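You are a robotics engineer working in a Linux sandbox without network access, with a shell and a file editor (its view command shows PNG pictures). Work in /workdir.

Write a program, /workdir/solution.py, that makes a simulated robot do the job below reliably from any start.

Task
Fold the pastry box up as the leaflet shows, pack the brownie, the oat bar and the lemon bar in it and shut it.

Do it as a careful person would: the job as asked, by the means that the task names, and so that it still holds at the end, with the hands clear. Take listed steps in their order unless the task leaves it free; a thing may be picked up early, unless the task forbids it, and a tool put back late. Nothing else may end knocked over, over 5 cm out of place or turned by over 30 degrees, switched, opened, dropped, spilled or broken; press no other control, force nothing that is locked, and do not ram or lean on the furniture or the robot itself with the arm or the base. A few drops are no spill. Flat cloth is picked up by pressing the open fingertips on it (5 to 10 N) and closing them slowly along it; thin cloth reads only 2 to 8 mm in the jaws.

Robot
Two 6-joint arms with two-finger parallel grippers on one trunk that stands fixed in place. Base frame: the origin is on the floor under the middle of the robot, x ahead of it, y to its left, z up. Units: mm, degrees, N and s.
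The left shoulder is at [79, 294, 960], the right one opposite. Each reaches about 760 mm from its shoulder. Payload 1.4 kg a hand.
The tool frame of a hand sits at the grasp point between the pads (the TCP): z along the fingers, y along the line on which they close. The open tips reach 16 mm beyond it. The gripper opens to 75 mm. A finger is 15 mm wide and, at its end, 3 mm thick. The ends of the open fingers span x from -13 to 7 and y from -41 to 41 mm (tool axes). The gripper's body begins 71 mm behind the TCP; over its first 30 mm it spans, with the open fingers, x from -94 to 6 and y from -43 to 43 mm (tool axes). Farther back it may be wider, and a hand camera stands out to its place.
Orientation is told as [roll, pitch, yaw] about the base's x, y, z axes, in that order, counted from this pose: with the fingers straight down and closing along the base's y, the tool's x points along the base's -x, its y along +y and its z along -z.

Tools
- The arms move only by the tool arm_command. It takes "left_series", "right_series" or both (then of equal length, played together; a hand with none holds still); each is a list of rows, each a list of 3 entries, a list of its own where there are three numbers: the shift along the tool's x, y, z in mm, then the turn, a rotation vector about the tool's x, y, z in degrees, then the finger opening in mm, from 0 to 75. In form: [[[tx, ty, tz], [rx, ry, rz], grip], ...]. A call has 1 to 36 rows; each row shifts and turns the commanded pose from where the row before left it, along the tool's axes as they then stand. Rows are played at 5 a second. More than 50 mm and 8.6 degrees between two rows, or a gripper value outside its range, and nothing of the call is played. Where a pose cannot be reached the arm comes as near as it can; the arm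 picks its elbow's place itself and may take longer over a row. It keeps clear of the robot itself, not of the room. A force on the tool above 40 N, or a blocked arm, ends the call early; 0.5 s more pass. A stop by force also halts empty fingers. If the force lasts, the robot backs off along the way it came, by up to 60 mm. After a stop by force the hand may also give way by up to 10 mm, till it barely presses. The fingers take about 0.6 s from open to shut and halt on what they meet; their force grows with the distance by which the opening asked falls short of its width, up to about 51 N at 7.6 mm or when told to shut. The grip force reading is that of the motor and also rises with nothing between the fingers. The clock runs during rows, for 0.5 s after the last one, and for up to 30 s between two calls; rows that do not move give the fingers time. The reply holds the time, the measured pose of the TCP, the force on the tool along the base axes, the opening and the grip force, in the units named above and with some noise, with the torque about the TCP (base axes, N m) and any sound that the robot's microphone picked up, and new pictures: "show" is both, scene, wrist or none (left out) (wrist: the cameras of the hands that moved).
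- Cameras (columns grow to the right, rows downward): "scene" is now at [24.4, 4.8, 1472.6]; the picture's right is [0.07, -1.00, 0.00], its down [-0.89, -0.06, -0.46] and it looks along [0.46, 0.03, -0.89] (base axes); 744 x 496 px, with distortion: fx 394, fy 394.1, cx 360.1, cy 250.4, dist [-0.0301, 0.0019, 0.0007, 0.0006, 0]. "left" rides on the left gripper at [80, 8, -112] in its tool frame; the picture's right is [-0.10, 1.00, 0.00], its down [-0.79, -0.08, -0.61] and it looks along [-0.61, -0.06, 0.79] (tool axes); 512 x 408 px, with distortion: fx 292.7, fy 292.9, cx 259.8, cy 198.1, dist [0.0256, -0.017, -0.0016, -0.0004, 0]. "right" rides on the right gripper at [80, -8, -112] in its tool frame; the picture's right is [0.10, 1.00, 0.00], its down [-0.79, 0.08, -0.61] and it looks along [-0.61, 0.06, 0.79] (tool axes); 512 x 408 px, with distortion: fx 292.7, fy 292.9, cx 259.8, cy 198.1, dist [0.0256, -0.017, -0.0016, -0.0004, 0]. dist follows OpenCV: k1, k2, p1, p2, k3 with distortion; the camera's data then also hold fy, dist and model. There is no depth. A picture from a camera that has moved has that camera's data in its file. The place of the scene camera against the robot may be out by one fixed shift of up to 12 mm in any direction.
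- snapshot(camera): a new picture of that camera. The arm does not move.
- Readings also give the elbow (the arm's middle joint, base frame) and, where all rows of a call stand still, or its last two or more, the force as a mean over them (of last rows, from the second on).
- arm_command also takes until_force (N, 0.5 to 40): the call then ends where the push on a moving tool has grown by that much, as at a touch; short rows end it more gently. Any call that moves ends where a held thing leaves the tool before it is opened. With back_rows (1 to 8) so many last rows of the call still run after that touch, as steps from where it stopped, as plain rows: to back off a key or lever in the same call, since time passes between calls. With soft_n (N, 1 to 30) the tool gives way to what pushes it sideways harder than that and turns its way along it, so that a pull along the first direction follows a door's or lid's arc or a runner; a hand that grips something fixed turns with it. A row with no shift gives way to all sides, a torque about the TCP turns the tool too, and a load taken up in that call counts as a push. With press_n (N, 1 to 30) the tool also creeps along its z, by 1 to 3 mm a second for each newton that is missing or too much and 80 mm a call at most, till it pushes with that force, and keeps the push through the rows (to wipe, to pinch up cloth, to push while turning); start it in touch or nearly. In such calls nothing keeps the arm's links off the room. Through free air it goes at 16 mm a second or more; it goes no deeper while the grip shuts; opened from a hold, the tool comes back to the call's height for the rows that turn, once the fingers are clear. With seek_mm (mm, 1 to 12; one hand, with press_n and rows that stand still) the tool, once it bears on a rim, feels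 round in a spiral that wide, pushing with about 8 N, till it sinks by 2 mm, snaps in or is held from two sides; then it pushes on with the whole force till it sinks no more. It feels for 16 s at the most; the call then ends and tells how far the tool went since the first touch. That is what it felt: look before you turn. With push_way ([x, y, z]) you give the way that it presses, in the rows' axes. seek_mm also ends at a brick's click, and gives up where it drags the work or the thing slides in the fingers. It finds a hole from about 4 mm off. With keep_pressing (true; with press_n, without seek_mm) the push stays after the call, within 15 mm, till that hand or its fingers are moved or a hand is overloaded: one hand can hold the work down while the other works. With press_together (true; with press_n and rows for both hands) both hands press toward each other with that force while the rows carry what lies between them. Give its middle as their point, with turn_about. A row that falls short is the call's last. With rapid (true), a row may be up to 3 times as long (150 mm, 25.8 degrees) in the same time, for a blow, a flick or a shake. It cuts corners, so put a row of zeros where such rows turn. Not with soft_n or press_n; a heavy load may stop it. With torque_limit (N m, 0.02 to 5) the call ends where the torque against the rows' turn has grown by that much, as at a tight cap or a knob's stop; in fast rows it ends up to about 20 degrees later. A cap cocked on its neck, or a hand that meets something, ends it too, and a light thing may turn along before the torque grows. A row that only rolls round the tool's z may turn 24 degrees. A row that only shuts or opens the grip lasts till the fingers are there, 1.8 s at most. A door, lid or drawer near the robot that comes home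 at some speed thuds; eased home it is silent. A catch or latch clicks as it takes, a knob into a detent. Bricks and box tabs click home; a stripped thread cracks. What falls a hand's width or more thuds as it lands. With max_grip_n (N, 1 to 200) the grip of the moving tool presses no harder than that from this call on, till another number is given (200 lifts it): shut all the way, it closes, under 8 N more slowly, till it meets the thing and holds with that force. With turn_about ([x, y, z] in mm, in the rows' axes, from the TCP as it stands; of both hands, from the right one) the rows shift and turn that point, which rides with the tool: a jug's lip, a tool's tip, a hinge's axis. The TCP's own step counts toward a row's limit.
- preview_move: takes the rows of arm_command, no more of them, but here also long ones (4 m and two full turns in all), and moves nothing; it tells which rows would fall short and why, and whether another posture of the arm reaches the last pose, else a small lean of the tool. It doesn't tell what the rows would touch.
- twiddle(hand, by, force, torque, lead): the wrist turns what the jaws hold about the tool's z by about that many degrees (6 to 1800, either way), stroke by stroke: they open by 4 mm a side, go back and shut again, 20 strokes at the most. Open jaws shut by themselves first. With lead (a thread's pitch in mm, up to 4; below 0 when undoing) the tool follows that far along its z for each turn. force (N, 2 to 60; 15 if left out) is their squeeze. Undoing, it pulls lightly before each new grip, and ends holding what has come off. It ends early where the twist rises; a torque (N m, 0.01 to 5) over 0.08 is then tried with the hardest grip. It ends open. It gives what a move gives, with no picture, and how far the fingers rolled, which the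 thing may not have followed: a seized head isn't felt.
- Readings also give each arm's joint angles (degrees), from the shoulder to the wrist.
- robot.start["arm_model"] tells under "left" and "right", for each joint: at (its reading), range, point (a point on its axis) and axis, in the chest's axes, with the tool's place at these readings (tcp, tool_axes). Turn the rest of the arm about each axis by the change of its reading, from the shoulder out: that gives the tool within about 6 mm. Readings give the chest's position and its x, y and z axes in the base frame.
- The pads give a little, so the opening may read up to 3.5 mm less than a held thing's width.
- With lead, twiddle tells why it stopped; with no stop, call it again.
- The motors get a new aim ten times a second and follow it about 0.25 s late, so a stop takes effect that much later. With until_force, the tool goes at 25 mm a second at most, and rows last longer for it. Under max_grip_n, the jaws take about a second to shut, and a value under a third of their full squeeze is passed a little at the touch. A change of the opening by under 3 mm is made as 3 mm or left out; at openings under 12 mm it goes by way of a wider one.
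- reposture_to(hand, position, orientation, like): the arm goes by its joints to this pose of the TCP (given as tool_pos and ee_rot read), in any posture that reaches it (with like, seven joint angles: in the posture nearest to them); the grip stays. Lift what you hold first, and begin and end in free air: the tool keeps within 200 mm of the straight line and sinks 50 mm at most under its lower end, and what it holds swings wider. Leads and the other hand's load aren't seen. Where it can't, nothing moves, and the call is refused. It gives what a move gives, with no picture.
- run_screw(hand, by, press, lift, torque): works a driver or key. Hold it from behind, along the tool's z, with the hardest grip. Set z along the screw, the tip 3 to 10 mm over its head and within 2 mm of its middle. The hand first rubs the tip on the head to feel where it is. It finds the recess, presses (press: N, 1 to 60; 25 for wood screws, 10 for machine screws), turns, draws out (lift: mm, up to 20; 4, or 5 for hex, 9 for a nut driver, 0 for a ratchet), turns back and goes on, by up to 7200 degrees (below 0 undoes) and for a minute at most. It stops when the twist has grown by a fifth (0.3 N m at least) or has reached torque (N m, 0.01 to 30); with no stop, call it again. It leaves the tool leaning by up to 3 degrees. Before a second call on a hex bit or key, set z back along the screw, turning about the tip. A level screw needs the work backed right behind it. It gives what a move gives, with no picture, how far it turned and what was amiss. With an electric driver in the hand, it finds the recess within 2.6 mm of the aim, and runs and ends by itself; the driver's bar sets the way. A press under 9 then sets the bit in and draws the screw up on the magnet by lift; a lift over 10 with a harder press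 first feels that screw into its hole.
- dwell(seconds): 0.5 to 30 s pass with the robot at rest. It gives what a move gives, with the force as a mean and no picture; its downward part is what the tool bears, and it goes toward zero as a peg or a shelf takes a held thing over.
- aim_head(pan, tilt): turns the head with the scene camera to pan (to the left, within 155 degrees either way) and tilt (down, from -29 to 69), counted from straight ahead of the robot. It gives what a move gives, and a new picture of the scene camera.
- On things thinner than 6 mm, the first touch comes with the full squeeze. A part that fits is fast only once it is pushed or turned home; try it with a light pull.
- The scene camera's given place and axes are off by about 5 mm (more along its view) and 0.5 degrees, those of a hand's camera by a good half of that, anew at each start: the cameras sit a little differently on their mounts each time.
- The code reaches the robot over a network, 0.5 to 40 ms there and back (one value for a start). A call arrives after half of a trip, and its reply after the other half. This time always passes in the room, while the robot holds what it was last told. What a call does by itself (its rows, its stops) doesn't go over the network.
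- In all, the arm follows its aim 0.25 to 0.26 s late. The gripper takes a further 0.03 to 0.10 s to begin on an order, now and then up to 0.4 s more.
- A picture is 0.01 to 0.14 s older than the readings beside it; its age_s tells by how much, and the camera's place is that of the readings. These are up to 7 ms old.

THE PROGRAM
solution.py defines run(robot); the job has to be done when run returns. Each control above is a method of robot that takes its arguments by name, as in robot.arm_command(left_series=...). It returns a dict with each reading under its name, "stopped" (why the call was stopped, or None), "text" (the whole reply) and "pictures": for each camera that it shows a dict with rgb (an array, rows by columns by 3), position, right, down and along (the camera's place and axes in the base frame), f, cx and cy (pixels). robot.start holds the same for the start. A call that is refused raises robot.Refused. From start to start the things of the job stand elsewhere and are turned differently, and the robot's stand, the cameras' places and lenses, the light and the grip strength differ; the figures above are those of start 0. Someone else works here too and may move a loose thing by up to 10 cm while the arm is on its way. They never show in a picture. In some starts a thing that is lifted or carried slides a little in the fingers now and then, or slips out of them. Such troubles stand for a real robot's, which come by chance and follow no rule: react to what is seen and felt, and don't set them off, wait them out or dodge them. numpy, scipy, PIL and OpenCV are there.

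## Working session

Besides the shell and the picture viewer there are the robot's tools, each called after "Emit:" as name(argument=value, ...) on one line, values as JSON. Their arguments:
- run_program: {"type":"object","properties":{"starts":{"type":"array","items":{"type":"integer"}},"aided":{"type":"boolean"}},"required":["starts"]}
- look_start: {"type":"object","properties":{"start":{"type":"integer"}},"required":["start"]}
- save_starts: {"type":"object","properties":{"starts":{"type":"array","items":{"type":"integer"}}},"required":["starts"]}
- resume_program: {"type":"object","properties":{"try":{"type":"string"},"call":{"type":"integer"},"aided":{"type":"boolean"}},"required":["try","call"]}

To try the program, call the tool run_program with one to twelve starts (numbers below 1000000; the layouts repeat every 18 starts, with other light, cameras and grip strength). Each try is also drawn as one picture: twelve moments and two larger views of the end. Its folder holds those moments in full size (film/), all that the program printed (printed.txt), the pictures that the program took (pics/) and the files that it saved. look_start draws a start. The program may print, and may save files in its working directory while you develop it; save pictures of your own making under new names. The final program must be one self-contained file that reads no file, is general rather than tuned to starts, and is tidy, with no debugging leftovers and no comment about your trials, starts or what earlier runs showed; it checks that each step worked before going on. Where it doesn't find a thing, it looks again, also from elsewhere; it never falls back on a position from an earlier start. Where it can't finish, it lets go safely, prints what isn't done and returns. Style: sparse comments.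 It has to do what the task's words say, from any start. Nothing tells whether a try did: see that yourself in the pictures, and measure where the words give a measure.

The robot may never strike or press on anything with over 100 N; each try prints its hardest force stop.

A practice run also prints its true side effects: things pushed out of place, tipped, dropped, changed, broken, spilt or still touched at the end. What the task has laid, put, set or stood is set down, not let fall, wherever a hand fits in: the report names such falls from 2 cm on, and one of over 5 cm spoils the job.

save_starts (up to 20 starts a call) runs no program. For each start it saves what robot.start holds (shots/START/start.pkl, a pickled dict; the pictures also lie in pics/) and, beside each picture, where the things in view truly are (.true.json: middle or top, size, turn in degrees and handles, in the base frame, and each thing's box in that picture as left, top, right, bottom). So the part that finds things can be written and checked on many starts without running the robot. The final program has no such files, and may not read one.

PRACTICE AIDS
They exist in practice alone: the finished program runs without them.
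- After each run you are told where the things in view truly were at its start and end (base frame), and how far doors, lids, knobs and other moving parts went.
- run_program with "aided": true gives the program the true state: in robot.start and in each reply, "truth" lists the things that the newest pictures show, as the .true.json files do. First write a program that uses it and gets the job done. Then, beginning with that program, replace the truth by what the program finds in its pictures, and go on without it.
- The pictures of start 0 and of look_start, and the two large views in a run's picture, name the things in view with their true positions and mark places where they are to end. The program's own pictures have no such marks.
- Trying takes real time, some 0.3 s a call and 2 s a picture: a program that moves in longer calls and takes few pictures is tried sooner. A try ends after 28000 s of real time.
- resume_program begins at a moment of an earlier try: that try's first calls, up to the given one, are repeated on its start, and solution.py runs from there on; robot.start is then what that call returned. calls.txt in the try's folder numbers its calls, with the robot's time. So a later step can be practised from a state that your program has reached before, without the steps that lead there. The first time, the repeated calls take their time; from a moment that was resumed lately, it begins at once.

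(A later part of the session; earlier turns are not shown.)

```bash
cd /workdir && cat src/j_tray.py
```

```text
# ---------------------------------------------------------------- folding the tray
# Card springs back: a crease keeps about 0.63 of what it was bent beyond its first 11 degrees.

def kept(angle):
    return max(0.63 * (angle - 11), 0)


def on_panel(along, angle, r, n=0):
    """In a crease's frame: the point r out on its panel and n over it."""
    return vec(along, r * cosd(angle) - n * sind(angle), r * sind(angle) + n * cosd(angle))


WIDTH = {'far side': 55.3, 'near side': 55.3, 'inner': 53.5}
SPAN = {'far side': 60, 'near side': 60, 'inner': 20}


class Pinch(Step):
    """Takes a lying panel between crease and edge and rolls it up as far as the grip lasts."""

    def __init__(self, angles, name):
        self.name, self.start, self.crease = name, angles.get(name, 0), hinge(angles, name)
        self.after, self.root = {**angles, name: 36}, np.interp(self.start, (8, 18), (1, -2))
        self.above = 30 + 40 * sind(self.start)
        options = combinations(np.linspace(-SPAN[name], SPAN[name], 5), (1, -1), (40, 48, 58))
        along, flip, top = options.T[..., None]
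        lean = top * (0, 0, 0.5, 1)
        self.sketch(options, abs(along) / 20 + (58 - top) / 2, back_off(self.pose(along, flip, lean, 62), (self.above, 0, 0, 0)), 62,
                    {**angles, name: self.start + lean}, with_children([name]))

    def pose(self, along, flip, lean, opening):
        return self.crease @ jaws(on_panel(along, lean, self.root, CARD / 2), lean - np.degrees(2.7 / opening), opening, flip)

    def do(self, job, side, along, flip, top):
        width, press = WIDTH[self.name] * cosd(self.start) - self.root, -22 * Z

        def pose(lean, opening=width):
            return job.box @ self.pose(along, flip, lean, opening)

        job.approach(side, pose(0, width + 7), width + 7, self.above)
        job.go(side, pose(0, width + 7), force=ramp(press, 5, 2))
        job.go(side, pose(0, width + vec(4, 0, 0, 0, 0, 0)), width - 7, press, max_grip_n=14)
        if self.start > 8 and job.squeeze(side) < 8:
            job.go(side, pose(0, np.full(6, width - 4)), width - 16, press)
        if self.start + top < 61:  # it takes a second pinch, which starts best from a low panel
            top = max(min(top, 11 + (68 - top) / 0.63 - self.start), 8)
        lean, top, rate = 0, round(min(top, 78 - self.start)), 0.25 if self.start < 10 else 0.5
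        yields = self.start > 20 and job.squeeze(side) < 2.5
        while lean < top and job.squeeze(side) > 2.5:
            leans = np.arange(lean, min(top, lean + 4) + 0.01, rate)[1:] if lean else np.arange(1.0, 8)
            job.go(side, pose(leans), force=press, point=TIP + (inner_tip(width, flip) - TIP) * np.minimum(leans / 3, 1)[:, None])
            lean = leans[-1]
        held = job.squeeze(side) > 2.5
        job.note('pinched', lean, held, job.opening(side))
        job.angles[self.name] = max(self.start, 33 * yields, kept(self.start + lean - (0 if held else 4)))
        if held:
            job.wait(4)
            leans = np.arange(lean, 0.45 * lean, -3)
            job.go(side, pose(leans), force=press, point=inner_tip(width, flip))
            lean = leans[-1]
        job.go(side, up(vec(0, 3, 3, 3, 3)) @ pose(lean), [job.hands[side].grip] * 2 + [width + 10])
        job.withdraw(side, 35)
        return {} if yields else {self.name: 2 if held else 4}


def squeeze_pose(crease, along, flip, opening, height=CARD / 2):
    return crease @ jaws(vec(along, -1.5, height), 0, opening, flip)


def squeeze_up(job, side, name, along, flip):
    """Shuts the jaws on a propped panel, which stands it upright between them."""
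    crease = job.box @ hinge(job.angles, name)
    wide = min(71, WIDTH[name] * cosd(job.angles[name]) + 9)
    job.approach(side, squeeze_pose(crease, along, flip, wide), wide + 3, 30 + 35 * sind(job.angles[name]))
    job.go(side, squeeze_pose(crease, along, flip, wide), force=ramp(-18 * Z, 4), point=inner_tip(wide, flip))
    openings = np.r_[np.linspace(wide, 3, int(wide / 3.2) + 2), 3, 3]
    press = -Z * np.interp(openings, (20, 35), (10, 18))[:, None]
    job.go(side, squeeze_pose(crease, along, flip, openings), openings, press, inner_tip(openings, flip), max_grip_n=30)
    job.note('squeezed', job.opening(side))
    if 7 < job.opening(side) < 32:
        job.set_grip(side, 0, 4, max_grip_n=200)
    if job.opening(side) > 9:
        job.angles[name] = 22
        raise Failed(f'the {name} did not stand up')
    job.angles[name] = kept(90)


def bend(job, side, path, name, force=None):
    """Clamps a panel, takes it along the path and holds it there: a crease needs some seconds to take its set."""
    job.go(side, path[0], [0] * 4, max_grip_n=200)
    job.note('clamped', job.opening(side))
    if not 0.8 < job.opening(side) < 7:
        raise Failed(f'missed the {name}')
    job.busy[side] = path
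    job.go(side, path, force=force)
    job.wait(8)
    job.note('turned', job.opening(side))
    if job.opening(side) < 0.8:
        raise Failed(f'the {name} slipped out')


class Fold(Step):
    """Takes a propped side by its faces and bends it well past upright."""
    TOP = 152

    def __init__(self, angles, name):
        self.name, self.crease = name, hinge(angles, name)
        self.after = {**angles, **dict.fromkeys(with_children([name]), -14), name: 85}  # the ears end up bent outward
        options = combinations(np.linspace(-60, 60, 5), (1, -1), (0, -12, 12, -24, 24, -36, 36))
        along, flip, skew = options.T[..., None]
        poses = join(back_off(squeeze_pose(self.crease, along, flip, vec(64, 64, 3)), (50, 0, 0)),
                     back_off(self.pose(along, flip, skew, vec(88, 120, self.TOP)), vec(54 / cosd(skew[:, 0]), 0, 0)))
        self.sketch(options, abs(along) / 20 + abs(skew) / 4, poses, (64, 64, 3, 30, 3, 3),
                    {**angles, name: vec(35, 35, 90, 88, 120, self.TOP)}, with_children([name]))

    def pose(self, along, flip, skew, angle):
        return self.crease @ turn(X, angle) @ by_faces(along, 15, -90, flip, skew)

    def do(self, job, side, along, flip, skew):
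        def pose(angle):
            return up(np.interp(angle, (90, 130), (0, 4))) @ job.box @ self.pose(along, flip, skew, angle)

        squeeze_up(job, side, self.name, along, flip)
        job.wait(3)
        # The jaws would lift the blank if they slid up the loaded card, so they open for the higher grip.
        openings, heights = through([(3, 1.5), (48, 1.5), (48, 15), (6, 15)], (6, 3, 9))
        job.go(side, squeeze_pose(job.box @ self.crease, along, flip, openings, heights), openings, max_grip_n=200)
        job.go(side, job.box @ self.pose(along, flip, skew * np.linspace(0, 1, 7), 90), 6)
        bend(job, side, pose(np.linspace(90, self.TOP, 16)), self.name)
        job.go(side, pose(np.linspace(self.TOP, 88, 12)))
        job.angles = self.after
        job.set_grip(side, 30)
        job.withdraw(side, 54 / cosd(skew))
        return {self.name: 2}


def outward(name):
    """Along a flap's crease, +1 or -1: toward an ear's top or a wing's front end."""
    return np.sign(PANELS[name].outline[:, 0].mean())


class Ear(Step):
    """Takes an ear by its faces from above and turns it in, in two strokes if the wrist can't do it in one."""

    def __init__(self, angles, name):
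        self.name, self.before, self.side = name, dict(angles), PANELS[name].parent
        self.start, self.after = angles.get(name, 0), {**angles, name: 88}
        self.helper = Finger(angles, (0, -50, 50), (30, -20, 70, -65, 125, -125, 185, 240))
        options = combinations((1, -1), (0, 12, -12, 24, -24), (152, 147) if self.start > 20 else (152, 147, 110, 90, 70), (0, 14))
        options = options[(options[:, 0] == outward(name)) | (options[:, 1] < 20)]  # else the finger's back meets the side
        flip, skew, top, lead = options.T[..., None]
        turned = self.start + lead + (top - self.start - lead) * (0, 0, 0.3, 0.65, 1)
        self.sketch(options, abs(skew) / 4 + (152 - top) / 4 + 6 * (top < 130) + lead / 3,
                    back_off(self.pose(flip, skew, self.folds(turned)), (30, 0, 0, 0, 0)), (34, 34, 3, 3, 3), self.folds(turned), [name, self.side])

    def folds(self, angle):
        """A loose side leans out meanwhile, so that the ear clears the base."""
        lean = self.before[self.side]
        return {**self.before, self.name: angle, self.side: np.interp(angle - self.start, (0, 20), (lean, lean if locked(self.before) else min(lean, 83)))}

    def pose(self, flip, skew, shape):
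        s = outward(self.name)
        return unfold(shape)[self.name] @ by_faces(40.5 * s, 45, 90 + 90 * s, flip, skew)

    def do(self, job, side, flip, skew, top, lead):
        angles = np.linspace(self.start + lead, top, int((top - self.start) / 6) + 2)
        path = job.box @ self.pose(flip, skew, self.folds(angles))
        job.approach(side, path[0], 36)
        bend(job, side, path, self.name)
        reached = top - 15 * (job.opening(side) > 3.2)
        rest = {**self.before, self.name: max(kept(reached), self.start), self.side: np.clip(self.before[self.side] + 4, 88, 90)}
        back = path[angles > kept(top) - 2][::-1]
        job.go(side, job.within_reach(side, join(back, line(back[-1], job.box @ self.pose(flip, skew, rest), 2, 2))))
        job.angles = {**rest, self.side: max(self.before[self.side], rest[self.side] - 3)}
        job.set_grip(side, 24)
        job.withdraw(side, 32)
        return {self.name: 2} if locked(rest) else {self.name: 2, self.side: 2}


class Lift(Step):
    """Takes the propped inner wall by its faces and raises the front wall with it."""
    name = 'front wall'

    def __init__(self, angles):
        self.helper, self.after = Finger(angles, (0, -45, 45), (50, 70, 25, 0)), {**angles, 'front': 41, 'top': 0, 'inner': 32}
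        options = combinations((0, 20, -20), (1, -1), (0, 14, -14, 28, -28))
        along, flip, skew = options.T[..., None]
        poses = join(back_off(squeeze_pose(hinge({}, 'inner'), along, flip, vec(60, 60)), (50, 0)),
                     back_off(self.pose(along, flip, skew, vec(0, 90, 45)), (0, 0, 35)))
        shape = {**angles, 'front': vec(0, 0, 0, 90, 45), 'top': vec(0, 0, 45, 0, 10), 'inner': vec(35, 35, 45, 0, 35)}
        self.sketch(options, abs(along) / 10 + abs(skew) / 4, poses, (60, 60, 3, 3, 40), shape, FRONT_PANELS)

    def pose(self, along, flip, skew, angle, r=35):
        return unfold({'front': angle, 'top': (90 - angle) / 2, 'inner': (90 - angle) / 2})['inner'] @ by_faces(along, r, -90, flip, skew)

    def do(self, job, side, along, flip, skew):
        def pose(angle):
            return job.box @ self.pose(along, flip, skew, angle)

        squeeze_up(job, side, 'inner', along, flip)
        job.go(side, job.box @ self.pose(along, flip, skew * vec(0, 0, 0.2, 0.5, 0.8, 1), 0, vec(3, 8, 15, 22, 29, 35)), 6)
        angles = np.linspace(0, 90, 21)
        pull = 2.5 * vec(0, sind(angles), cosd(angles)) * np.minimum(angles / 20, 1)[:, None]
        bend(job, side, pose(angles), 'inner wall', pull @ job.box[:3, :3].T)
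        job.go(side, pose(np.linspace(90, 45, 9)))
        job.angles = self.after
        job.set_grip(side, 40)
        job.withdraw(side, 35)
        return {'front': 8}


class Lock(Step):
    """Turns the inner wall over the ears with open jaws and presses its tabs home with the palm."""
    name, bearing = 'inner wall', vec(0, -93, 0)
    PALM = vec(-94, 0, -64)
    # The inner fingertip's distance from the base's middle and its height, then lean, opening, share of the skew and rows.
    SWEEP = np.array([(190, 78, 0, 45, 0, 0), (100, 88, 0, 45, 0, 11), (80, 86, -12, 58, 0, 5), (66, 78, -25, 58, 0, 5),
                      (60, 66, -25, 48, 0, 5), (58, 56, -18, 43, 0, 5), (57, 49, -12.4, 42, 0, 5), (60, 38, -9, 38.5, 0.23, 7),
                      (66, 30, -3.6, 32, 0.64, 7), (72, 26, 0, 26, 1, 7)])

    def __init__(self, angles):
        self.helper = Finger(angles, (0, -45, 45), (50, 70, 25, 125))
        self.after = {**angles, **dict.fromkeys(FRONT_PANELS + SIDES, 90), 'grips': 3}
        options = combinations((45, 60, 72), (1, -1), (22, 18))
        along, flip, skew = options.T[..., None]
        shape = {**angles, 'front': vec(41, 41, 90, 90), 'top': vec(0, 0, 20, 80), 'inner': vec(32, 32, 60, 95)}
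        self.sketch(options, (along - 45) / 8 + (22 - skew), self.pose(along, flip, skew, *self.SWEEP[[0, 0, 3, 9], :5].T),
                    (45, 45, 58, 26), shape, FRONT_PANELS)

    def pose(self, along, flip, skew, y, z, lean, opening, share):
        return FRONT @ jaws(vec(along * flip, y, z - 2.1 * (22 - skew) * share), lean, opening, flip, skew * share)

    def do(self, job, side, along, flip, skew):
        keys = through(self.SWEEP[:, :5], self.SWEEP[1:, 5].astype(int))
        path = job.box @ self.pose(along, flip, skew, *keys)
        job.fly(side, path[0], 45)
        job.make_sure(side)
        job.busy[side] = None
        job.go(side, path, keys[3], ramp(job.box[:3, :3] @ vec(0, 1.5, -2), 12, len(path) - 12))
        job.angles.update(front=51, top=31, inner=70)
        job.heard = ''

        def press(*keys):
            force, opening = through(keys, 8)
            width = np.maximum(opening, 9.5)
            job.go(side, job.box @ self.pose(along, flip, skew, 98.3 - width, 24, 0, width, 1), opening, -force[:, None] * Z, self.PALM)
            job.note('pressed', keys[-1], job.opening(side), job.heard)

        press((0, 26), (12, 26))
        self.helper.leave(job, OTHER[side])
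        force, opening = 12, 26
        for attempt in range(7):
            try:
                press((force, opening), (20, opening / 2 + 3), (20, 6))
                force, opening = min(28 + attempt, 33), 19 if attempt % 3 == 0 else 14
                press((20, 6), (force, opening), (force, opening))
            except Stopped:
                force, opening = 5, job.opening(side)
            if job.heard.count('click') >= 2:
                job.angles = self.after
                break
        press((force, opening), (0, opening), (0, 24 if locked(job.angles) else 45))
        job.go(side, up(vec(5, 15, 30, 45)) @ job.hands[side].aim)
        del job.busy[side]
        return {} if locked(job.angles) else {'front': 15}


class Seat(Step):
    """Presses the front wall's top home with a fingertip: its tabs creep out a little at each grip."""
    name, bearing = 'front wall', vec(0, -93, 0)

    def __init__(self, angles):
        self.after = {**angles, 'grips': 0}
        options = combinations((0, 30, -30), (90, -90, 55, -55, 125, -125), (0, 12, -12, 24, -24))
        along, yaw, lean = options.T[..., None]
        self.sketch(options, abs(along) / 15 + abs(abs(yaw) - 90) / 10 + abs(lean) / 4, back_off(self.pose(along, yaw, lean), (25, 0)),
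                    (0, 0), dict(angles), FRONT_PANELS)

    def pose(self, along, yaw, lean):
        return move(along, -92, 58.5) @ turn(X, -6) @ attitude(yaw, 0, lean) @ frame(-TIP)

    def do(self, job, side, *option):
        T = job.box @ self.pose(*option)
        job.approach(side, T, 0, 25)
        job.go(side, T, force=ramp(-28 * Z, 8, 10))
        sunk, aimed = (origin(T)[2] - origin(pose)[2] for pose in (job.pose(side), job.hands[side].aim))
        job.note('seated', sunk, aimed)
        job.go(side, T, force=ramp(-28 * Z, 5)[::-1] + 5 * Z)
        job.withdraw(side, 25)
        if sunk > 0.55 * aimed + 4:
            raise Failed('missed the top of the front wall')
        job.angles = self.after
        return {}
```

```bash
cd /workdir && cat src/h_cakes.py; cat dev.py
```

```text
# ---------------------------------------------------------------- moving the cakes

# Pitch, the toe's height (the camera under the hand has to clear the table), its depth past the cake's end, and cost.
STANCES = np.array([(33, 5, 18, 16), (44, 5, 18, 17.5), (50, 5, 14, 18), (55, 9, 11, 19), (57, 12.5, 11, 22), (59, 16, 11, 25),
                    (57, 12.5, 6, 36), (59, 16, 6, 39)])


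def grasps(name, rough):
    """Poses of a hand that holds a cake, in the cake's frame, and their costs.

    Pitch adds to the reach; rough grasps add more by taking the cake at its near end, askew or lengthwise.
    """
    def by_its_end(yaws, across, along, skews):
        stances = STANCES[STANCES[:, 1] < height - 7]
        yaw, stance, skew = combinations(yaws, range(len(stances)), skews).T
        pitch, low, depth, cost = stances[stance.astype(int)].T
        s, c = sind(abs(skew)), cosd(skew)
        x = depth + (across * s - along * c) / 2
        y = np.sign(skew) * (across / c + 2 * x * s / c - along * s - across * c) / 4
        return turn(Z, yaw - skew) @ tip_at(vec(x, y, low), 0, pitch, point=TOE), cost + abs(skew) / 3

    length, width, height = CAKES[name]
    yaws = range(0, 360, 90 if length == width else 180)
    yaw, pitch = combinations(yaws, (0, 12, 24, 33, 41)).T
    found = [(turn(Z, yaw) @ tip_at(vec(0.35 * pitch - 11, 0, 4.5), 0, pitch, point=TOE), pitch / 8)]
    if rough:
        found.append(by_its_end(yaws, width, length, np.linspace(-1, 1, 5) * (18 if length == width else 28)))
    if rough and width < length < 72:
        poses, cost = by_its_end((90, 270), length, width, [0])
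        found.append((poses, cost + 14))
    return [np.concatenate(column) for column in zip(*found)]


def squared(grip):
    """A grasp once the jaws have turned the cake square between them."""
    T = turn(Z, -wrap(yaw_of(grip), 90)) @ grip
    return T @ move(0, -(origin(T) * T[..., :3, 1]).sum(-1), 0)


def span(name, grip):
    return abs(squared(grip)[..., :3, 1]) @ CAKES[name]


def way_in(name, grip, rows=(4, 3, 3, 3)):
    """A path to a grasp: from above, or along the table where the cake hardly fits between the jaws."""
    above, low, behind = through([(35, 35, 24), (13, 4, 24), (4, 0, 18), (1, 0, 7), (0, 0, 0)], rows)
    along = low[:, None] * Z + behind[:, None] * unit(grip[..., None, :3, 0] * (1, 1, 0))
    return frame(np.where(span(name, grip)[..., None, None] > 65, along, above[:, None] * Z)) @ grip[..., None, :, :]


def cake_points(name, T):
    return apply(T, combinations((-0.5, -0.17, 0.17, 0.5), (-0.5, 0, 0.5), (0.3, 1)) * CAKES[name])


def slots(name):
    """Places for a cake in the tray, clear of the lid's wings and flap, and their costs: corners are best."""
    x, y, yaw = combinations(np.linspace(-1, 1, 13), np.linspace(-1, 1, 13), (0, 90, 180, 270)).T
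    play = (76, 74) - np.where(yaw[:, None] % 180 == 0, CAKES[name][:2], CAKES[name][1::-1]) / 2
    return move(x * play[:, 0], 6 + y * play[:, 1], CARD) @ turn(Z, yaw), ((1 - abs(vec(x, y))) * play).sum(1) / 3


def sweeps(side, name, cake):
    """Strokes with the flat of the shut fingers, where the cake goes once it lies flush with them, and their costs."""
    options = combinations((1, -1), range(-10, 46, 11), (15, 25, 35), (0, 15, 30, 45), (35, 50, 65, 90, 120))
    way, swivel, beyond, bend, length = options.T[..., None]
    yaw = heading(side, origin(cake)) + way * (swivel + bend * np.linspace(0, 1, 16))
    along, ahead = vec(cosd(yaw), sind(yaw), 0), vec(-way * sind(yaw), way * cosd(yaw), 0)
    turned = yaw - yaw[:, :1] + wrap(yaw[:, :1] - yaw_of(cake), 90)
    R = turn(Z, yaw_of(cake) + turned)
    corners = cake_points(name, cake) - origin(cake)
    first = corners[(ahead[:, 0] @ corners.T).argmin(1), None]
    start = origin(cake) + beyond[..., None] * along[:, :1] + ((first * ahead[:, :1]).sum(-1, keepdims=True) - 9) * ahead[:, :1]
    steps = (cosd(22) * ahead - sind(22) * along) * length[..., None] / 15
    tips = start + np.cumsum(steps, 1) - steps[:, :1]
    centres = tips - (beyond[..., None] - 4) * along + abs(ahead[:, :1] @ R[:, 0, :3, :3]) @ CAKES[name][:, None] / 2 * ahead
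    # Only the fingers' last 30 mm are low enough to push, and a cake turns by about a degree for each millimetre.
    doubt = (abs(beyond - (first * along[:, :1]).sum(-1) - 16) - 14).clip(0) + (abs(turned[:, -1:]) - 1.1 * (length - 9)).clip(0)
    return frame(tips + 6 * Z) @ attitude(yaw, 65) @ turn(Z, 90 * way) @ frame(-TOE), frame(centres) @ R, (length / 8 + doubt)[:, 0]


def footprint(P):
    """Points taken down onto the table and thinned out."""
    return np.unique((P.reshape(-1, 3) * (1, 1, 0) / 10).round(), axis=0) * 10 + TABLE * Z


class Carrier(Surveyor):
    """Moves cakes out of the way and into the box."""

    def cake_room(self, name, T):
        """How far a cake at T keeps from the standing card and the other cakes."""
        card = surface(self.angles, 16)
        points = [apply(self.box, card[card[:, 2] > 8]), [(0, 0, 0)]]
        points += [cake_points(other, pose) for other, pose in self.all_cakes().items() if other != name]
        return cake_block(name, T).distance(np.vstack(points)).min(-1)

    def grasp_margins(self, side, name, T, grips, spare=75):
        """For each place of a cake and each grasp, how much room the hand has with its jaws so much wider than the cake."""
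        poses = T[:, None, None] @ way_in(name, grips, 1)[:, (0, 1, 4), :]
        if T[0, 2, 3] > TABLE + 1:
            poses = up(vec(30, 12, 0)) @ poses
        opening = np.minimum(span(name, grips) + spare, 75)[:, None]
        return np.minimum(self.margin(side, poses, opening, self.box, self.angles, [name]).min(-1), 15)

    def best_move(self, name, targets, cost):
        """The hand and the grasp for taking a cake to one of the targets, and that target."""
        parking = len(targets) and targets[0, 2, 3] < TABLE + 1
        grips, effort = grasps(name, rough=parking)
        effort = effort + self.whim(len(effort))
        room = np.minimum(1.5 * self.cake_room(name, targets) - 6, 15)
        best = np.argsort(cost - 1.5 * room + 1000 * (room <= 0))[:min(1200, (room > 0).sum())]
        targets, cost, room = targets[best], cost[best], room[best]
        moves = []
        for side in SIDE:
            pick = self.grasp_margins(side, name, self.cakes[name][None], grips)[0]
            for i in np.argsort(effort - pick + 1000 * (pick <= 0))[:min(8, (pick > 0).sum(), len(targets))]:
                margin = np.minimum(self.grasp_margins(side, name, targets, squared(grips[i:i + 1]), 12)[:, 0], room)
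                score = np.where(margin > 5 * parking, 1.5 * margin + pick[i] - cost - effort[i], -np.inf)
                moves.append((score.max(), side, grips[i], targets[score.argmax()]))
        best = max(moves, key=lambda found: found[0], default=[-np.inf])
        return best[1:] if np.isfinite(best[0]) else None

    def free_places(self, name, reserved):
        """Other places on the table for a cake, and their distances from the box and from the reserved points."""
        u, v, yaw = combinations(range(-480, 500, 24), range(55, 420, 24), range(0, 180, 30)).T
        T, now = self.table @ move(u, v, 0) @ turn(Z, yaw), self.cakes[name]
        other = (norm(origin(T) - origin(now)) > 25) | (abs(wrap(yaw_of(T) - yaw_of(now), 90)) > 20)
        T = T[other & (norm(origin(T) - (150, 0, TABLE)) < 620) & (self.room_gap(origin(T)[:, None] + 20 * Z, 0) > 50)]
        taken = footprint(np.vstack([reserved, apply(self.box, surface(self.angles))]))
        gap = np.concatenate([cake_block(name, part).distance(taken).min(-1) for part in np.array_split(T, 10)])
        T, gap = T[gap > 26], gap[gap > 26]
        return join(T, T @ turn(Z, 180)), np.tile(gap, 2)

    def park(self, name, reserved=np.zeros((0, 3)), onward=None):
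        """Sets a cake down clear of the reserved points, where it is easy to take up and on to one of the onward places.

        A cake that can't be taken has its way cleared or is raked instead. Tells whether any of this could be done.
        """
        T, gap = self.free_places(name, reserved)
        grips, effort = (a[1::2] for a in grasps(name, False))
        handy = []
        for side in SIDE:
            margins = self.grasp_margins(side, name, T[:len(T) // 2], grips)
            if onward is not None:
                margins = np.minimum(margins, self.grasp_margins(side, name, onward, grips, 12).max(0, initial=-60))
            handy.append((margins - effort).max(1))
        cost = norm(origin(T) - origin(self.cakes[name])) / 25 - np.minimum(gap, 110 if len(reserved) else 50) / 4
        cost -= np.tile(np.max(handy, 0).clip(-60), 2) * (0.5 if onward is None else 2)
        if self.carry(name, T, cost):
            return True
        centre, order = origin(self.cakes[name]), self.nearest_first()
        for fan in (0, 45):
            bearing, swivel, distance = combinations([heading(side, centre) for side in SIDE], np.linspace(-fan, fan, 11), range(60, 250, 20)).T
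            lanes = centre - vec(distance * cosd(bearing + swivel), distance * sind(bearing + swivel), 0)
            for other in order[:order.index(name)]:
                if cake_block(other, self.cakes[other]).distance(lanes).min() < 18:
                    return self.park(other, np.vstack([reserved, lanes]))
            if self.rake(name):
                return True
        return False

    def far_off(self, name):
        grips = self.cakes[name] @ grasps(name, False)[0]
        return max(self.margin(side, grips, 75, touch=[name]).max() for side in SIDE) < -15

    def nearest_first(self):
        return sorted(self.cakes, key=lambda name: norm(origin(self.cakes[name])[:2]))

    def pack(self, name):
        """Packs a cake or brings it nearer to that; tells whether it could."""
        places, cost = slots(name)
        places = self.box @ places
        if not self.carry(name, places, cost):
            return self.park(name, onward=places[self.cake_room(name, places) > 4])
        self.packed[name] = inv(self.box) @ self.cakes.pop(name)
        self.observe()
        return True

    def table_shade(self, view, centre):
        ring = centre + lattice(range(-120, 121, 8), range(-120, 121, 8))
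        shades = shade_at(view, ring[view.sees(ring)])
        shades = shades[shades[:, 0] > np.median(shades[:, 0]) - 0.7]
        return np.median(shades[shades[:, 1] <= np.percentile(shades[:, 1], 35)], 0)

    def come_to(self, side, name, T, opening):
        """Takes a hand to T and finds the cake anew with its camera."""
        self.stand_aside(OTHER[side], avoid=self.hands[side].spheres(T, opening))
        self.fly(side, T, opening)
        view, before = self.look(side), self.cakes[name]
        cake, shown, seen = self.trace(view, name, self.table_shade(view, origin(before)), before, (8, 8, 30))
        self.note('close', name, cake, origin(cake) - origin(before), shown, seen, view)
        if seen > 0.25:
            self.cakes[name] = cake
            if shown < 0.4 * seen:
                self.lose(name)
                raise Moved(f'the {name} has been moved')

    def strokes(self, name, cake):
        """The strokes that can be made at a cake there, best first: score, hand, path and where the cake goes."""
        grips, effort = grasps(name, True)
        card, found = apply(self.box, surface(self.angles, 16)), []

        def room(cakes):
            gaps = self.cake_room(name, cakes), cake_block(name, cakes).distance(card).min(-1)
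            return np.min([*gaps, self.room_gap(origin(cakes)[..., None, :] + 20 * Z, 40), self.inland(origin(cakes)) - 45], 0)

        for side in SIDE:
            paths, cakes, cost = sweeps(side, name, cake)
            poses = join(up(30) @ paths[:, :1], paths[:, ::3], up(35) @ back_off(paths[:, -1:], 22))
            margin = self.margin(side, poses, 0, self.box, self.angles, [name]).min(1).clip(None, 10)
            for i in np.flatnonzero((margin > 1) & (cost < 30)):
                if room(cakes[i, 5::5]).min() > min(10, room(cake) - 4):
                    then = max((self.grasp_margins(hand, name, cakes[i, -1:], grips) - effort / 2).max() for hand in SIDE)
                    found.append((margin[i] + then - cost[i], side, paths[i], cakes[i, -1]))
        return sorted(found, key=lambda stroke: -stroke[0])

    def rake(self, name):
        """Sweeps a cake that no hand can take to a better place; tells whether there was a way to."""
        strokes = self.strokes(name, self.cakes[name])[:10]
        if not strokes:
            return False
        scores = [stroke[0] for stroke in strokes]
        if scores[0] < -5:  # it takes a second stroke
            scores = [max([then[0] for then in self.strokes(name, cake)] + [score - 20]) for score, _, _, cake in strokes]
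        score, side, path, cake = strokes[np.argmax(scores - self.whim(len(scores)))]
        self.note('rake', name, side, self.cakes[name], cake, score)
        before = origin(self.cakes[name])
        self.come_to(side, name, up(30) @ path[0], 0)
        shift = origin(self.cakes[name]) - before
        if norm(shift) < 14:
            path, self.busy[side] = frame(shift) @ path, None
            self.go(side, join(up(vec(20, 12, 6, 2)) @ path[0], path, path[-1]))
            self.cakes[name] = cake
            self.go(side, up(vec(0, 2, 10, 20, 35)) @ path[-1] @ move(vec(-4, -8, -10, -10, -10), 0, vec(0, -2, -8, -14, -22)))
            del self.busy[side]
            self.lose(name)
            self.seek_cakes()
        return True

    def carry(self, name, targets, cost):
        """Takes a cake to the best of the targets; tells whether it could reach one."""
        for _ in range(4):
            found = self.best_move(name, targets, cost)
            if found is None:
                return False
            side, grip, target = found
            planned = self.cakes[name] @ grip
            self.note('carry', name, side, self.cakes[name], target, apply(grip, TOE), np.degrees(np.arccos(-grip[2, 2])))
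            self.stand_aside(OTHER[side], avoid=self.hands[side].spheres(line(planned, up(60) @ target @ grip, 60, 30), 75))
            self.come_to(side, name, self.cakes[name] @ way_in(name, grip)[0], 75)
            T = self.cakes[name] @ grip
            if max(apart(T, planned)) < 12 and self.grasp_margins(side, name, self.cakes[name][None], grip[None]).min() > -3:
                break
        else:
            raise Failed(f'cannot get hold of the {name}')
        self.busy[side] = None
        self.go(side, self.cakes[name] @ way_in(name, grip))
        # A hard bar stops the jaws; a soft cake hardly does, and would be dented if they shut any farther.
        for force in (3, 4) if name == 'oat bar' else (5, 6):
            self.go(side, T, [span(name, grip) - 0.12 * CAKES[name][1]] * 12, max_grip_n=force)
            self.note('gripped', self.opening(side), self.squeeze(side))
            if self.squeeze(side) > 2:
                break
        self.load = side, name, squared(grip)
        if not self.holds_cake():
            raise Failed(f'missed the {name}')
        self.go(side, up(vec(3, 8, 14, 18)) @ T, carrying=True)
        self.set_down(target)
        return True

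    def set_down(self, target):
        side, name, grip = self.load
        lift = 70 if target[2, 3] > TABLE + 1 else 18
        self.fly(side, up(lift) @ target @ grip)
        self.go(side, up(np.r_[np.arange(lift, 8, -8), 5, 2, 0, -1, -1]) @ target @ grip, carrying=True)
        self.note('lowered', self.opening(side))
        if not self.holds_cake():
            raise Slipped(f'lost the {name}')
        self.set_grip(side, self.opening(side) + 14, 4)
        self.cakes[name], self.load = target, None
        self.go(side, up(np.linspace(4, max(lift, 35), 6)) @ target @ grip)
        del self.busy[side]

    def holds_cake(self):
        return self.squeeze(self.load[0]) > 1.1

    def load_margin(self, T):
        """How much room the carried cake has with the hand at T."""
        _, name, grip = self.load
        cake = T @ inv(grip)
        P = cake_points(name, cake)
        return 2 * np.min([self.cake_room(name, cake), self.room_gap(P, 0), CHEST.distance(P).min(-1), P[..., 2].min(-1) - TABLE - 11], 0)
# development wrapper: call counter, truth, checkpoints
import sys,pickle,os,time
sys.path.insert(0,'/workdir')
import core
from core import *
np.set_printoptions(precision=1,suppress=True,linewidth=200)
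class Counted:
    def __init__(s,robot,n=0): s.r=robot; s.n=n; s.start=robot.start; s.Refused=robot.Refused; s.truth={}; s.fresh=[]; s.job=None; s.log=open('log.pkl','wb'); s.take(robot.start)
    def take(s,r):
        for t in r.get('truth') or []:
            if t['name']!='lid': s.truth[t['name'].replace('pastry box ','')]=t
        if r.get('truth'): s.fresh=[t['name'].replace('pastry box ','') for t in r['truth'] if t['name']!='lid']
    def __getattr__(s,k):
        f=getattr(s.r,k)
        def g(**a):
            s.n+=1
            try: r=f(**a)
            except s.Refused as e: print('  [%d] REFUSED'%s.n,k,e); s.n-=1; raise
            s.take(r)
            J=s.job; pickle.dump((s.n,k,a,{x:v for x,v in r.items() if x not in ('pictures','text','truth')},J and {x:h.command for x,h in J.hands.items()}),s.log); s.log.flush()
            for k2 in r:
                if not k2.startswith(('left','right','chest','head pan','time','text','pictures','truth','stop','taken')) or (k2=='stopped' and r[k2]): print('  [%d]'%s.n,k2,str(r[k2]).replace('the commanded pose is now the measured one','').replace('stopped in ','')[:110])
            for l in r['text'].split('\n'):
                if l.split(':')[0] not in r and 'joints allow' not in l and l.strip(): print('  [%d] TEXT'%s.n,l[:200])
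            return r
        return g
def fmt(w):
    if isinstance(w,np.ndarray) and w.shape==(4,4): return '(%.1f %.1f %.0f y%.1f)'%(*origin(w)-(0,0,740),yaw_of(w))
    if isinstance(w,dict): return '{'+' '.join(f'{k}={fmt(v)}' for k,v in w.items())+'}'
    return '%.1f'%w if isinstance(w,(float,np.floating)) else str(w)
SHORT={'front':'front wall','top':'wall top','inner':'inner wall','back':'back wall','lid':'lid','flap':'lid flap'}
for a,b in (('near','left'),('far','right')): SHORT.update({a+' side':b+' side',a+' front ear':b+' front ear',a+' back ear':b+' back ear',a+' wing':b+' lid wing'})
def tangles(r,fresh=False): return {k:r.truth[v]['now'] for k,v in SHORT.items() if v in r.truth and 'now' in r.truth[v] and (not fresh or v in r.fresh)}
def tbox(r):
    t=r.truth.get('pastry box'); return None if t is None else on_table(*t['centre'][:2],t['yaw'])
def pack_view(v):
    d={k:x for k,x in v.__dict__.items() if k not in ('rgb','colour','red','warm','tint')}; d['png']=cv2.imencode('.png',v.rgb)[1]; return d
def unpack_view(d):
    v=View(dict(rgb=cv2.imdecode(d['png'],1),right=X,down=Y,along=Z,position=(0,0,0),f=1,cx=0,cy=0)); v.__dict__.update(d); return v
def note(s,*w):
    r=s.robot
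    if w[0]=='observe':
        _,box,ang,agree,expected,views=w; tb=tbox(r); ta=tangles(r)
        pickle.dump(dict(views=[pack_view(v) for v in views],before=s.box,angles=dict(s.angles),box=box,found=ang,tbox=tb,tangles=ta,fresh=tangles(r,True)),open('obs_%04d.pkl'%r.n,'wb'))
        w=('observe',box,'%d/%d'%(agree,expected),*['%s %.0f>%.0f (%.0f)'%(k,s.angles.get(k,0),v,ta.get(k,np.nan)) for k,v in ang.items()])
        if tb is not None: w+=('err',np.r_[origin(box)[:2]-origin(tb)[:2],wrap(yaw_of(box)-yaw_of(tb))])
    if w[0]=='close':
        pickle.dump(dict(view=pack_view(w[-1]),name=w[1],near=s.cakes[w[1]],found=w[2],truth=r.truth.get(w[1])),open('close_%04d.pkl'%r.n,'wb')); w=w[:-1]
    if w[0]=='still': pickle.dump(dict(view=pack_view(w[-1]),name=w[1],near=s.cakes[w[1]]),open('still_%04d.pkl'%r.n,'wb')); w=w[:-1]
    if w[0] in ('close','cake') and w[1] in r.truth: t=r.truth[w[1]]; w+=('true',np.array(t['centre'][:2]),t['yaw'])
    if w[0]=='sure' and w[1]<1.5 and w[3]>0.8*w[4]: return
    if w[0]=='calibrated': w=w[:-1]
    print('[%d]'%r.n,*map(fmt,w),flush=True)
core.Surveyor.note=note
def save(name,J):
    r,rd=J.robot,J.reading; J.robot=None; J.reading={k:v for k,v in rd.items() if k!='pictures'}
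    pickle.dump((r.n,J.__dict__,r.truth),open(name+'.pkl','wb')); J.robot,J.reading=r,rd; print('CHECKPOINT',name,'call',r.n)
def load(path,robot,cls=None):
    n,d,truth=pickle.load(open(f'/workdir/runs/{path}.pkl','rb')); cls=cls or getattr(core,'Job',Surveyor); J=cls.__new__(cls); J.__dict__.update(d); J.robot=Counted(robot,n); J.robot.truth={**truth,**J.robot.truth}; J.robot.job=J; return J
def quiet(J): J.robot.aim_head(pan=150,tilt=-25)
def begin(robot,cls=None):
    J=(cls or getattr(core,'Job',Planner))(Counted(robot)); J.robot.job=J; return J
def calls(path):
    f=open('/workdir/runs/'+path+'/log.pkl','rb'); out=[]
    while True:
        try: out.append(pickle.load(f))
        except EOFError: return out
_settle=Rig.settle
def settle(s,side):
    c=s.hands[side].command; d,a=apart(c,read_pose(s.reading,side))
    if d>6 or a>2:
        q=joints_for(side,c); S=arm_spheres(side,q,s.opening(side)); g=CHEST.distance(S[:-3])-RADII[:-3]
        print('  [%d] HELD'%s.robot.n,side,'%.1f %.1f'%(d,a),'q',q,'dq',np.delete(s.reading[side+'_joint angles'],2)-q,'tip',apply(c,TIP),'chest',g.argmin(),g.min().round(),'F',s.reading[side+'_ft_force'])
    _settle(s,side)
Rig.settle=settle
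_adv=core.Job.advance
def advance(s):
    if hasattr(s.robot,'truth'):
        r,rd=s.robot,s.reading; s.robot=None; s.reading={k:v for k,v in rd.items() if k!='pictures'}; d=dict(s.__dict__); d['last_view']=pack_view(s.last_view)
        d['hands']={k:copy.copy(h) for k,h in s.hands.items()}
        for h in d['hands'].values(): h.tips=[]
        pickle.dump((r.n,d,r.truth),open('ck%04d.pkl'%r.n,'wb')); s.robot,s.reading=r,rd
        ta=tangles(r); bad={k:'%.0f/%.0f'%(s.angles.get(k,0),v) for k,v in ta.items() if abs(s.angles.get(k,0)-v)>9}
        if bad: print('  off:',bad)
    return _adv(s)
core.Job.advance=advance
def resume(path,robot):
    J=load(path,robot)
    if isinstance(J.last_view,dict): J.last_view=unpack_view(J.last_view)
    return J
def go(robot,path=None,stop=4):
    J=resume(path,robot) if path else begin(robot)
    if path: J.survey=lambda:None
    count=[0]
    def note2(*w):
        note(J,*w)
        if w[0]=='TROUBLE':
            count[0]+=1
            if count[0]>=stop: raise SystemError('enough')
    core.Surveyor.note=lambda s,*w:note2(*w)
    if path:
        del J.survey; core.Surveyor.survey=lambda s:None
    try: J.work(); print('ALL DONE')
    except (Failed,SystemError) as e: print('GAVE UP',e)
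    except Exception:
        import traceback; print('CRASH',traceback.format_exc()[-900:])
    print('final',{k:round(v) for k,v in tangles(J.robot).items()}); quiet(J)

def spy(J,*names):
    J.robot.snapshot(camera='scene'); t=tangles(J.robot,True); return ' '.join('%s=%.1f'%(k,t.get(k,np.nan)) for k in names)
def trace(J,side,*names):
    """prints the truth after every move"""
    play=Rig.play
    def p(s,*a,**k):
        try: play(s,*a,**k)
        finally:
            T=inv(s.box)@s.pose(side); print('   [%d]'%s.robot.n,spy(s,*names),'tip',apply(T,TIP),'o %.1f g %.1f'%(s.opening(side),s.squeeze(side)),np.round(s.reading[side+'_ft_force']))
    Rig.play=p
def one(robot,path):
    J=resume(path,robot); return J
def to_file(): sys.stdout=open('full.txt','w',buffering=1)
_go=go
def go(*a): to_file(); _go(*a)
def until(test):
    """makes the job end when test(job) holds at the start of an advance"""
    adv=core.Job.advance
    def a(s):
        if test(s): raise SystemError('stop here')
        return adv(s)
    core.Job.advance=a
```

```bash
cd /workdir && cat src/g_survey.py; cat pq.sh; cat sh.sh; cat lg.py
```

```text
# ---------------------------------------------------------------- calibration on the flat blank

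def finger_tip(view, guess):
    """The pixel of a dark fingertip that points up in the picture, in front of the card."""
    u, v = np.round(guess).astype(int)
    patch = cv2.GaussianBlur(view.rgb[v - 22:v + 30, u - 26:u + 27, 0].astype(np.float32), (0, 0), 0.6)
    bright, dark = np.median(patch[:20]), np.percentile(patch[-10:], 8)
    if dark > 0.65 * bright:
        return None
    cover = np.clip((bright - patch) / (bright - dark), 0, 1)
    solid = cv2.morphologyEx((cover > 0.5).astype(np.uint8), cv2.MORPH_OPEN, np.ones((3, 3), np.uint8))
    _, labels = cv2.connectedComponents(solid)
    low = labels[-1][labels[-1] > 0]
    if not len(low):
        return None
    finger = labels == np.bincount(low).argmax()
    top = np.flatnonzero(finger.any(1))[0]
    cover *= cv2.dilate(finger.astype(np.uint8), np.ones((5, 5), np.uint8))
    width = cover.sum(1)
    if not 4 < top < 38 or width[top + 3] > 12:
        return None
    row = np.interp(2.5, np.maximum.accumulate(width[top - 3:top + 4]), np.arange(top - 3, top + 4))
    rows = slice(top, top + 3)
    column = (cover[rows] * np.arange(53)).sum() / cover[rows].sum()
    return vec(u - 26 + column, v - 22 + row)


def see_tips(hand, view, T, opening):
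    """Fingertips that stand out against the card; T is the camera's pose in the box frame."""
    seen = []
    for point in [vec(6, 0, 16)] if opening < 4 else [vec(6, s * (opening / 2 + 0.9), 16) for s in (1, -1)]:
        guess = view.pixels(point, hand.lens)
        pixel = finger_tip(view, guess)
        around = view.rays(guess + lattice((-28, 0, 28), (-24, 0, 28))[:, :2], T)
        if pixel is not None and np.isfinite(card_distance(origin(T), around, {})).sum() > 7:
            seen.append((view, point, pixel))
    return seen


def fit_arm(hand):
    """Fits the arm's errors to its shots (read pose, camera's pose, whitening) and tips (view, point, pixel)."""
    if not hand.shots:
        return np.inf
    read, seen, whiten = (np.array(column) for column in zip(*hand.shots))

    def errors(x):
        hand.adopt(x)
        poses = whiten @ twist(inv(seen) @ hand.true(read) @ hand.mount)[..., None]
        pixels = [(view.pixels(point, hand.mount) - pixel) / 0.8 for view, point, pixel in hand.tips]
        return np.concatenate([poses.ravel(), *pixels, x / hand.SPREAD])

    fit = least_squares(errors, hand.errors, loss='soft_l1', f_scale=3, x_scale=hand.SPREAD, max_nfev=10)
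    hand.adopt(fit.x)
    return np.median(abs(fit.fun[:6 * len(read)]))


class Moved(Failed):
    pass


class Surveyor(Mover):
    """Finds the things in the room and calibrates the cameras and arms on the blank."""
    lost_at = vec(550, 0, TABLE)

    def survey(self):
        views = [self.view('scene')]
        rests = {'left': tip_at(vec(250, 380, 950), 15), 'right': tip_at(vec(200, -170, 950), 43)}
        for side in SIDE:
            self.fly(side, rests[side], 0)
        views = [self.turn_head(pan, 58) for pan in (40, 0)][::-1] + views
        self.eye = views[0].T
        for _ in range(3):
            self.map_room(views)
            self.clear_view(self.workspace())
            views = [self.look('scene')] + views
            if self.calibrate_head(views[0]):
                break
        else:
            raise Failed('could not find the blank')
        self.map_room(views)
        self.calibrate(8, 4)
        self.anchor([self.look('scene')] + views)
        self.calibrated_at = self.box

    def workspace(self):
        return apply(self.table, lattice(np.arange(-350, 541, 45), np.arange(20, 440, 45)))

    def clear_view(self, points):
        points = points[~CHEST.hides(origin(self.eye), points)]
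        for side in SIDE:
            if side not in self.busy and len(points):
                self.stand_aside(side, points)

    def map_room(self, views):
        for view in views:
            view.T = self.head_shift @ view.told @ self.head_error
        self.box, self.last_view = find_box(views, {}), views[0]
        plan = Plan(views)
        self.table, self.grey = find_table(plan, self.box)
        self.leaflet = find_leaflet(plan, origin(views[0].T), self.table, self.grey)
        self.blocks = furniture(self.table) + [leaflet_block(self.leaflet)]
        self.cakes = {}
        self.see_cakes(views)

    def card_on_ray(self, view, P):
        """How far beyond each point the view's ray through it meets the card."""
        eye, P = apply(inv(self.box), origin(view.T)), apply(inv(self.box), P)
        return card_distance(eye, unit(P - eye), self.angles) - norm(P - eye)

    def missing(self):
        return [name for name in CAKES if name not in self.cakes and name not in self.packed]

    def see_cakes(self, views):
        """Forgets the cakes that the first view shows to be gone, and looks for all that are missing."""
        def in_tray(P):
            return (abs(apply(inv(self.box), P)[..., :2]) < 85).all(-1)

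        def possible(P):
            Q = apply(inv(self.table), P)
            ok = (abs(Q[..., 0]) < TABLE_SIZE[0] / 2) & (Q[..., 1] > 0) & (Q[..., 1] < 520) | in_tray(P)
            ok &= ~self.blocks[-1].hides(origin(views[0].T), P, 10)
            ok[ok] = self.card_on_ray(views[0], P[ok]) > 0
            return ok

        doubted = []
        for name, T in self.all_cakes().items():
            now, shown, seen = self.trace(views[0], name, self.grey, T, (5, 5, 10))
            if seen > 0.6 and (shown < 0.4 * seen or apart(now, T)[0] > 14):
                self.note('gone', name, now, shown, seen)
                if name in self.packed:
                    doubted.append(name)
                else:
                    self.lose(name)
        for name in self.missing() + doubted:
            view, guess = spot_cake(views, name, self.grey, possible)
            T, shown, seen = self.trace(view, name, self.grey, guess, (8, 8, 50))
            self.note('cake', name, T, shown, seen)
            if shown < (0.65 if name in doubted else max(0.3, 0.45 * seen)):
                continue
            if in_tray(origin(T)) and locked(self.angles):
                self.packed[name] = inv(self.box) @ up(CARD) @ T
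            else:
                self.cakes[name] = T
                self.packed.pop(name, None)

    def trace(self, view, name, grey, guess, spread):
        return fit_cake(view, name, grey, guess, spread, lambda P: self.card_on_ray(view, P) < 0)

    def lose(self, name):
        self.lost_at = origin(self.cakes.pop(name))

    def seek_cakes(self):
        """Looks round for cakes that are missing, first where one was lost, then where the arms have hidden the table."""
        points = self.workspace()
        points = points[~CHEST.hides(origin(self.eye), points, 10)]
        unseen = np.ones(len(points), bool)
        for attempt, pan in enumerate((0, 0, 35, -35, 0)):
            if self.missing():
                near = unseen & (norm(points - self.lost_at) < 160)
                wanted = near if attempt < 2 and near.any() else unseen
                self.clear_view(points[wanted] if wanted.any() else points)
                view = self.turn_head(pan, 58)
                self.see_cakes([view])
                unseen &= ~view.sees(points)
        self.turn_head(0, 58)
        if self.missing():
            raise Failed(f'cannot find the {self.missing()[0]}')

    def observe(self, loose=None, views=(), guesses=()):
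        """Finds the box anew, with the loose angles (name: how far off it may be); views are hand pictures of it."""
        def fit(guess, anew):
            angles = {**self.angles, **guess}
            box = find_box(views, angles, self.box) if anew else self.box
            for name, spread in loose.items():
                angles = best_angles(views, box, angles, name, spread)
            return fit_box(views, box, angles, loose, reaches=(12, 8, 5, 3, 3))

        loose, free = loose or {}, ('back', 'lid') if locked(self.angles) else (*SIDES, 'front', 'inner')
        if self.angles.get('back', 0) > 20:
            loose = {'back': 3, 'lid': 1.5, **loose}
        for attempt in range(4):
            self.clear_view(apply(self.box, surface(self.angles, 60)) if attempt < 2 else self.workspace())
            views = [self.look('scene'), *(views if attempt == 0 else ())]
            box, angles, agree, expected = max((fit(guess, attempt) for guess in ({}, *guesses)), key=lambda found: found[2] - found[3] / 2)
            self.note('observe', box, {n: angles[n] for n in loose}, agree, expected, views)
            if agree > max(40, 0.55 * expected):
                self.box, self.angles, self.last_view = box, angles, views[0]
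                self.see_cakes(views[:1])
                return
            if attempt:
                loose = {**loose, **{name: max(loose.get(name, 0), 7) for name in free if self.angles.get(name, 0) > 5}}
        raise Failed('lost sight of the box')

    def compare(self):
        """A new view, the box's shift since it was last seen, and how many edge points that both show agree now and agreed then."""
        view = self.look('scene')
        views = copy.copy(view), copy.copy(self.last_view)
        views[0].arms = views[1].arms = view.arms + self.last_view.arms
        (now, _, agree, _), (then, _, expected, _) = map(self.check, views)
        return view, now @ inv(then), agree, expected

    def check(self, view):
        return fit_box([view], self.box, self.angles, spread=(4, 4, 1), reaches=(8, 5, 3, 3))

    def follow(self):
        """Takes in a small shift of the box, as a pressing finger may make."""
        view, shift, agree, expected = self.compare()
        self.note('follow', *apart(shift @ self.box, self.box), agree, expected)
        if agree > max(80, 0.75 * expected):
            self.box, self.last_view = shift @ self.box, view

    def has_come_to(self, changes, loose):
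        """In the middle of a step: whether the box is as it should be by now."""
        box, angles, agree, expected = fit_box([self.look('scene')], self.box, {**self.angles, **changes}, loose, (4, 4, 1), (12, 8, 5, 3, 3))
        self.note('hold on', *apart(box, self.box), {n: angles[n] for n in loose}, agree, expected)
        return expected < 80 or agree > 0.5 * expected and apart(box, self.box)[0] < 12

    def make_sure(self, side):
        """Raises if the box is no longer where it was last seen; where the arms hide it, that hand's camera tells."""
        _, shift, agree, expected = self.compare()
        distance, angle = apart(shift @ self.box, self.box)
        moved = agree < 0.5 * expected or distance > 3 or angle > 1.2
        self.note('sure', distance, angle, agree, expected)
        if expected < 40:
            _, _, agree, expected = self.check(self.look(side))
            self.note('sure by hand', agree, expected)
            moved = agree < 0.25 * expected - 8
        if moved:
            raise Moved('the box has been moved')

    def calibrate_head(self, view):
        """Fits the scene camera's error and the blank's place to one picture of the blank."""
        box = find_box([view], {})
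        T, whiten, count = locate_camera(view, inv(box) @ view.T, {}, (4, 3))

        def errors(x):
            seen = box @ move(x[0], x[1], 0) @ turn(Z, x[2]) @ T
            return np.r_[whiten @ twist(inv(seen) @ view.told @ nudge(x[3:])), x[3:] / (7, 7, 9, 0.5, 0.5, 0.5)]

        if count >= 120:
            self.head_error = nudge(least_squares(errors, np.zeros(9)).x[3:])
        return count >= 120

    def calibration_poses(self, side, count):
        """Free poses from which the hand's camera sees much of the blank, as different as may be."""
        hand = self.hands[side]
        x, y = combinations((-50, 0, 50), range(-150, 231, 55)).T[..., None]
        swivel, pitch, roll, height = np.array([(0, 0, 0, 70), (55, 0, 0, 70), (-55, 0, 0, 70), (0, 35, 0, 70), (30, 10, 28, 70),
                                                (-30, 10, -28, 70), (0, 18, 0, 85), (35, 25, -20, 85), (-35, 25, 20, 85),
                                                (0, 38, 0, 150), (25, 35, -15, 150), (-25, 35, 15, 150)]).T
        centre = apply(self.box, vec(x, y, 0))
        R = attitude(heading(side, centre) + swivel, pitch, roll)
        ray = apply(R, vec(-0.35, 0, 0.94))
        camera = centre + ray * ((height + 120) / ray[..., 2])[..., None]
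        T = (frame(camera) @ R @ move(-80, 0, 112))[centre[:, 0, 0] > 215].reshape(-1, 4, 4)
        T = T[(self.margin(side, T, 75, tips=True) > 24) & (hand.joints(T)[:, 1] > -20)]
        q = hand.joints(T) * (2, 2, 1, 1, 1, 0.5)
        far = norm(origin(T) - origin(self.box)) / 5 + (T[:, 2, 3] - TABLE) / 3
        chosen = list(far.argsort()[:1])
        while len(chosen) < min(count, len(T)):
            chosen.append((norm(q[:, None] - q[chosen]).min(1) - 0.5 * far).argmax())
        return T[sorted(set(chosen), key=lambda i: q[i, 5])]

    def calibrate(self, count, tips):
        """Takes so many pictures of the blank with each hand and fits the arm to all that it has taken."""
        for side in SIDE:
            hand = self.hands[side]
            for attempt in range(4):
                earlier, before = list(hand.shots), self.box
                misfit = self.take_shots(side, count + attempt)
                self.observe()
                distance, angle = apart(before, self.box)
                self.note('calibrated', side, len(hand.shots), len(hand.tips), misfit, hand.errors)
                if distance > 1.5 or angle > 0.4 or misfit > 1.2:
                    hand.shots = earlier
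                    hand.adopt(0 * hand.errors)
                    fit_arm(hand)
                elif len(hand.shots) - len(earlier) > count / 2 and len(hand.tips) >= tips:
                    break
            else:
                raise Failed(f'could not calibrate the {side} arm')

    def take_shots(self, side, count):
        hand, misfit = self.hands[side], np.inf
        poses = self.calibration_poses(side, count)
        self.stand_aside(OTHER[side], avoid=hand.spheres(poses, 75))
        for i, pose in enumerate(poses[self.free_margin(side, poses, 75) > 12]):
            self.fly(side, pose, 75 * (i % 2))
            view = self.look(side)
            guesses = [(0, 0)] if hand.shots else [(0, 0), (4, 0), (-4, 0), (0, 4), (0, -4)]
            T, whiten, points = max((locate_camera(view, inv(self.box) @ view.T @ turn(X, a) @ turn(Y, b), self.angles) for a, b in guesses),
                                    key=lambda found: found[2])
            if points >= 60:
                hand.shots.append((view.read, self.box @ T, whiten))
                hand.tips += see_tips(hand, view, T, self.opening(side))
                misfit = fit_arm(hand)
        return misfit

    def anchor(self, views):
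        """Moves the scene camera's frame onto the robot's, as the arms tell it."""
        shift = np.mean([hand.errors[10:12] for hand in self.hands.values()], 0)
        self.head_shift = move(*-shift, 0)
        for hand in self.hands.values():
            hand.adopt(np.r_[hand.errors[:10], hand.errors[10:12] - shift, hand.errors[12:]])
            hand.shots = [(read, self.head_shift @ seen, whiten) for read, seen, whiten in hand.shots]
        self.map_room(views)

    def note(self, *words):
        pass
#!/bin/bash
# pq.sh run [from] [to]: only steps, angles and troubles
./pr.sh "$@" | grep -v "rubbed\|sure by\|calibrated\|squeezed\|follow 0\|follow 1\|clamped 1\|turned 1\|pressed\|wall 9\|lowered\|heard\|HELD" | sed -E 's/ err \[.*//; s/; the commanded.*//; s/\(the readings.*//; s/ 0 y/ y/g' | grep -v "obs [0-9/]*$" | cut -c1-125
#!/bin/bash
cat $(ls -d runs/*/ | tail -1)full.txt | sed -E 's/near /n/g; s/far /f/g; s/back ear/be/g; s/ +/ /g' | cut -c1-${1:-200}
# lg.py run side first last : readings per call, with lag of the tips behind the command
from dev import *
C=calls(sys.argv[1]); sides=sys.argv[2].split(','); a,b=int(sys.argv[3]),int(sys.argv[4])
for i,(n,k,arg,r,cmd) in enumerate(C):
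    if a<=n<=b and 'left_tool_pos' in r:
        s='%d %s'%(n,k[:5] if k!='arm_command' else 'x%d'%max(len(v) for x,v in arg.items() if 'series' in x))
        for side in sides:
            T=read_pose(r,side); c=C[min(i+1,len(C)-1)][4][side]
            s+=' | tip %s lag %s rot %s o %.1f g %.1f F %s'%(apply(T,TIP)-(0,0,740),apply(T,TIP)-apply(c,TIP),rotvec(inv(c)@T),r[side+'_opening'],r[side+'_gripper_force'],np.round(r[side+'_ft_force']))
        print(s,r.get('heard') or '')
```

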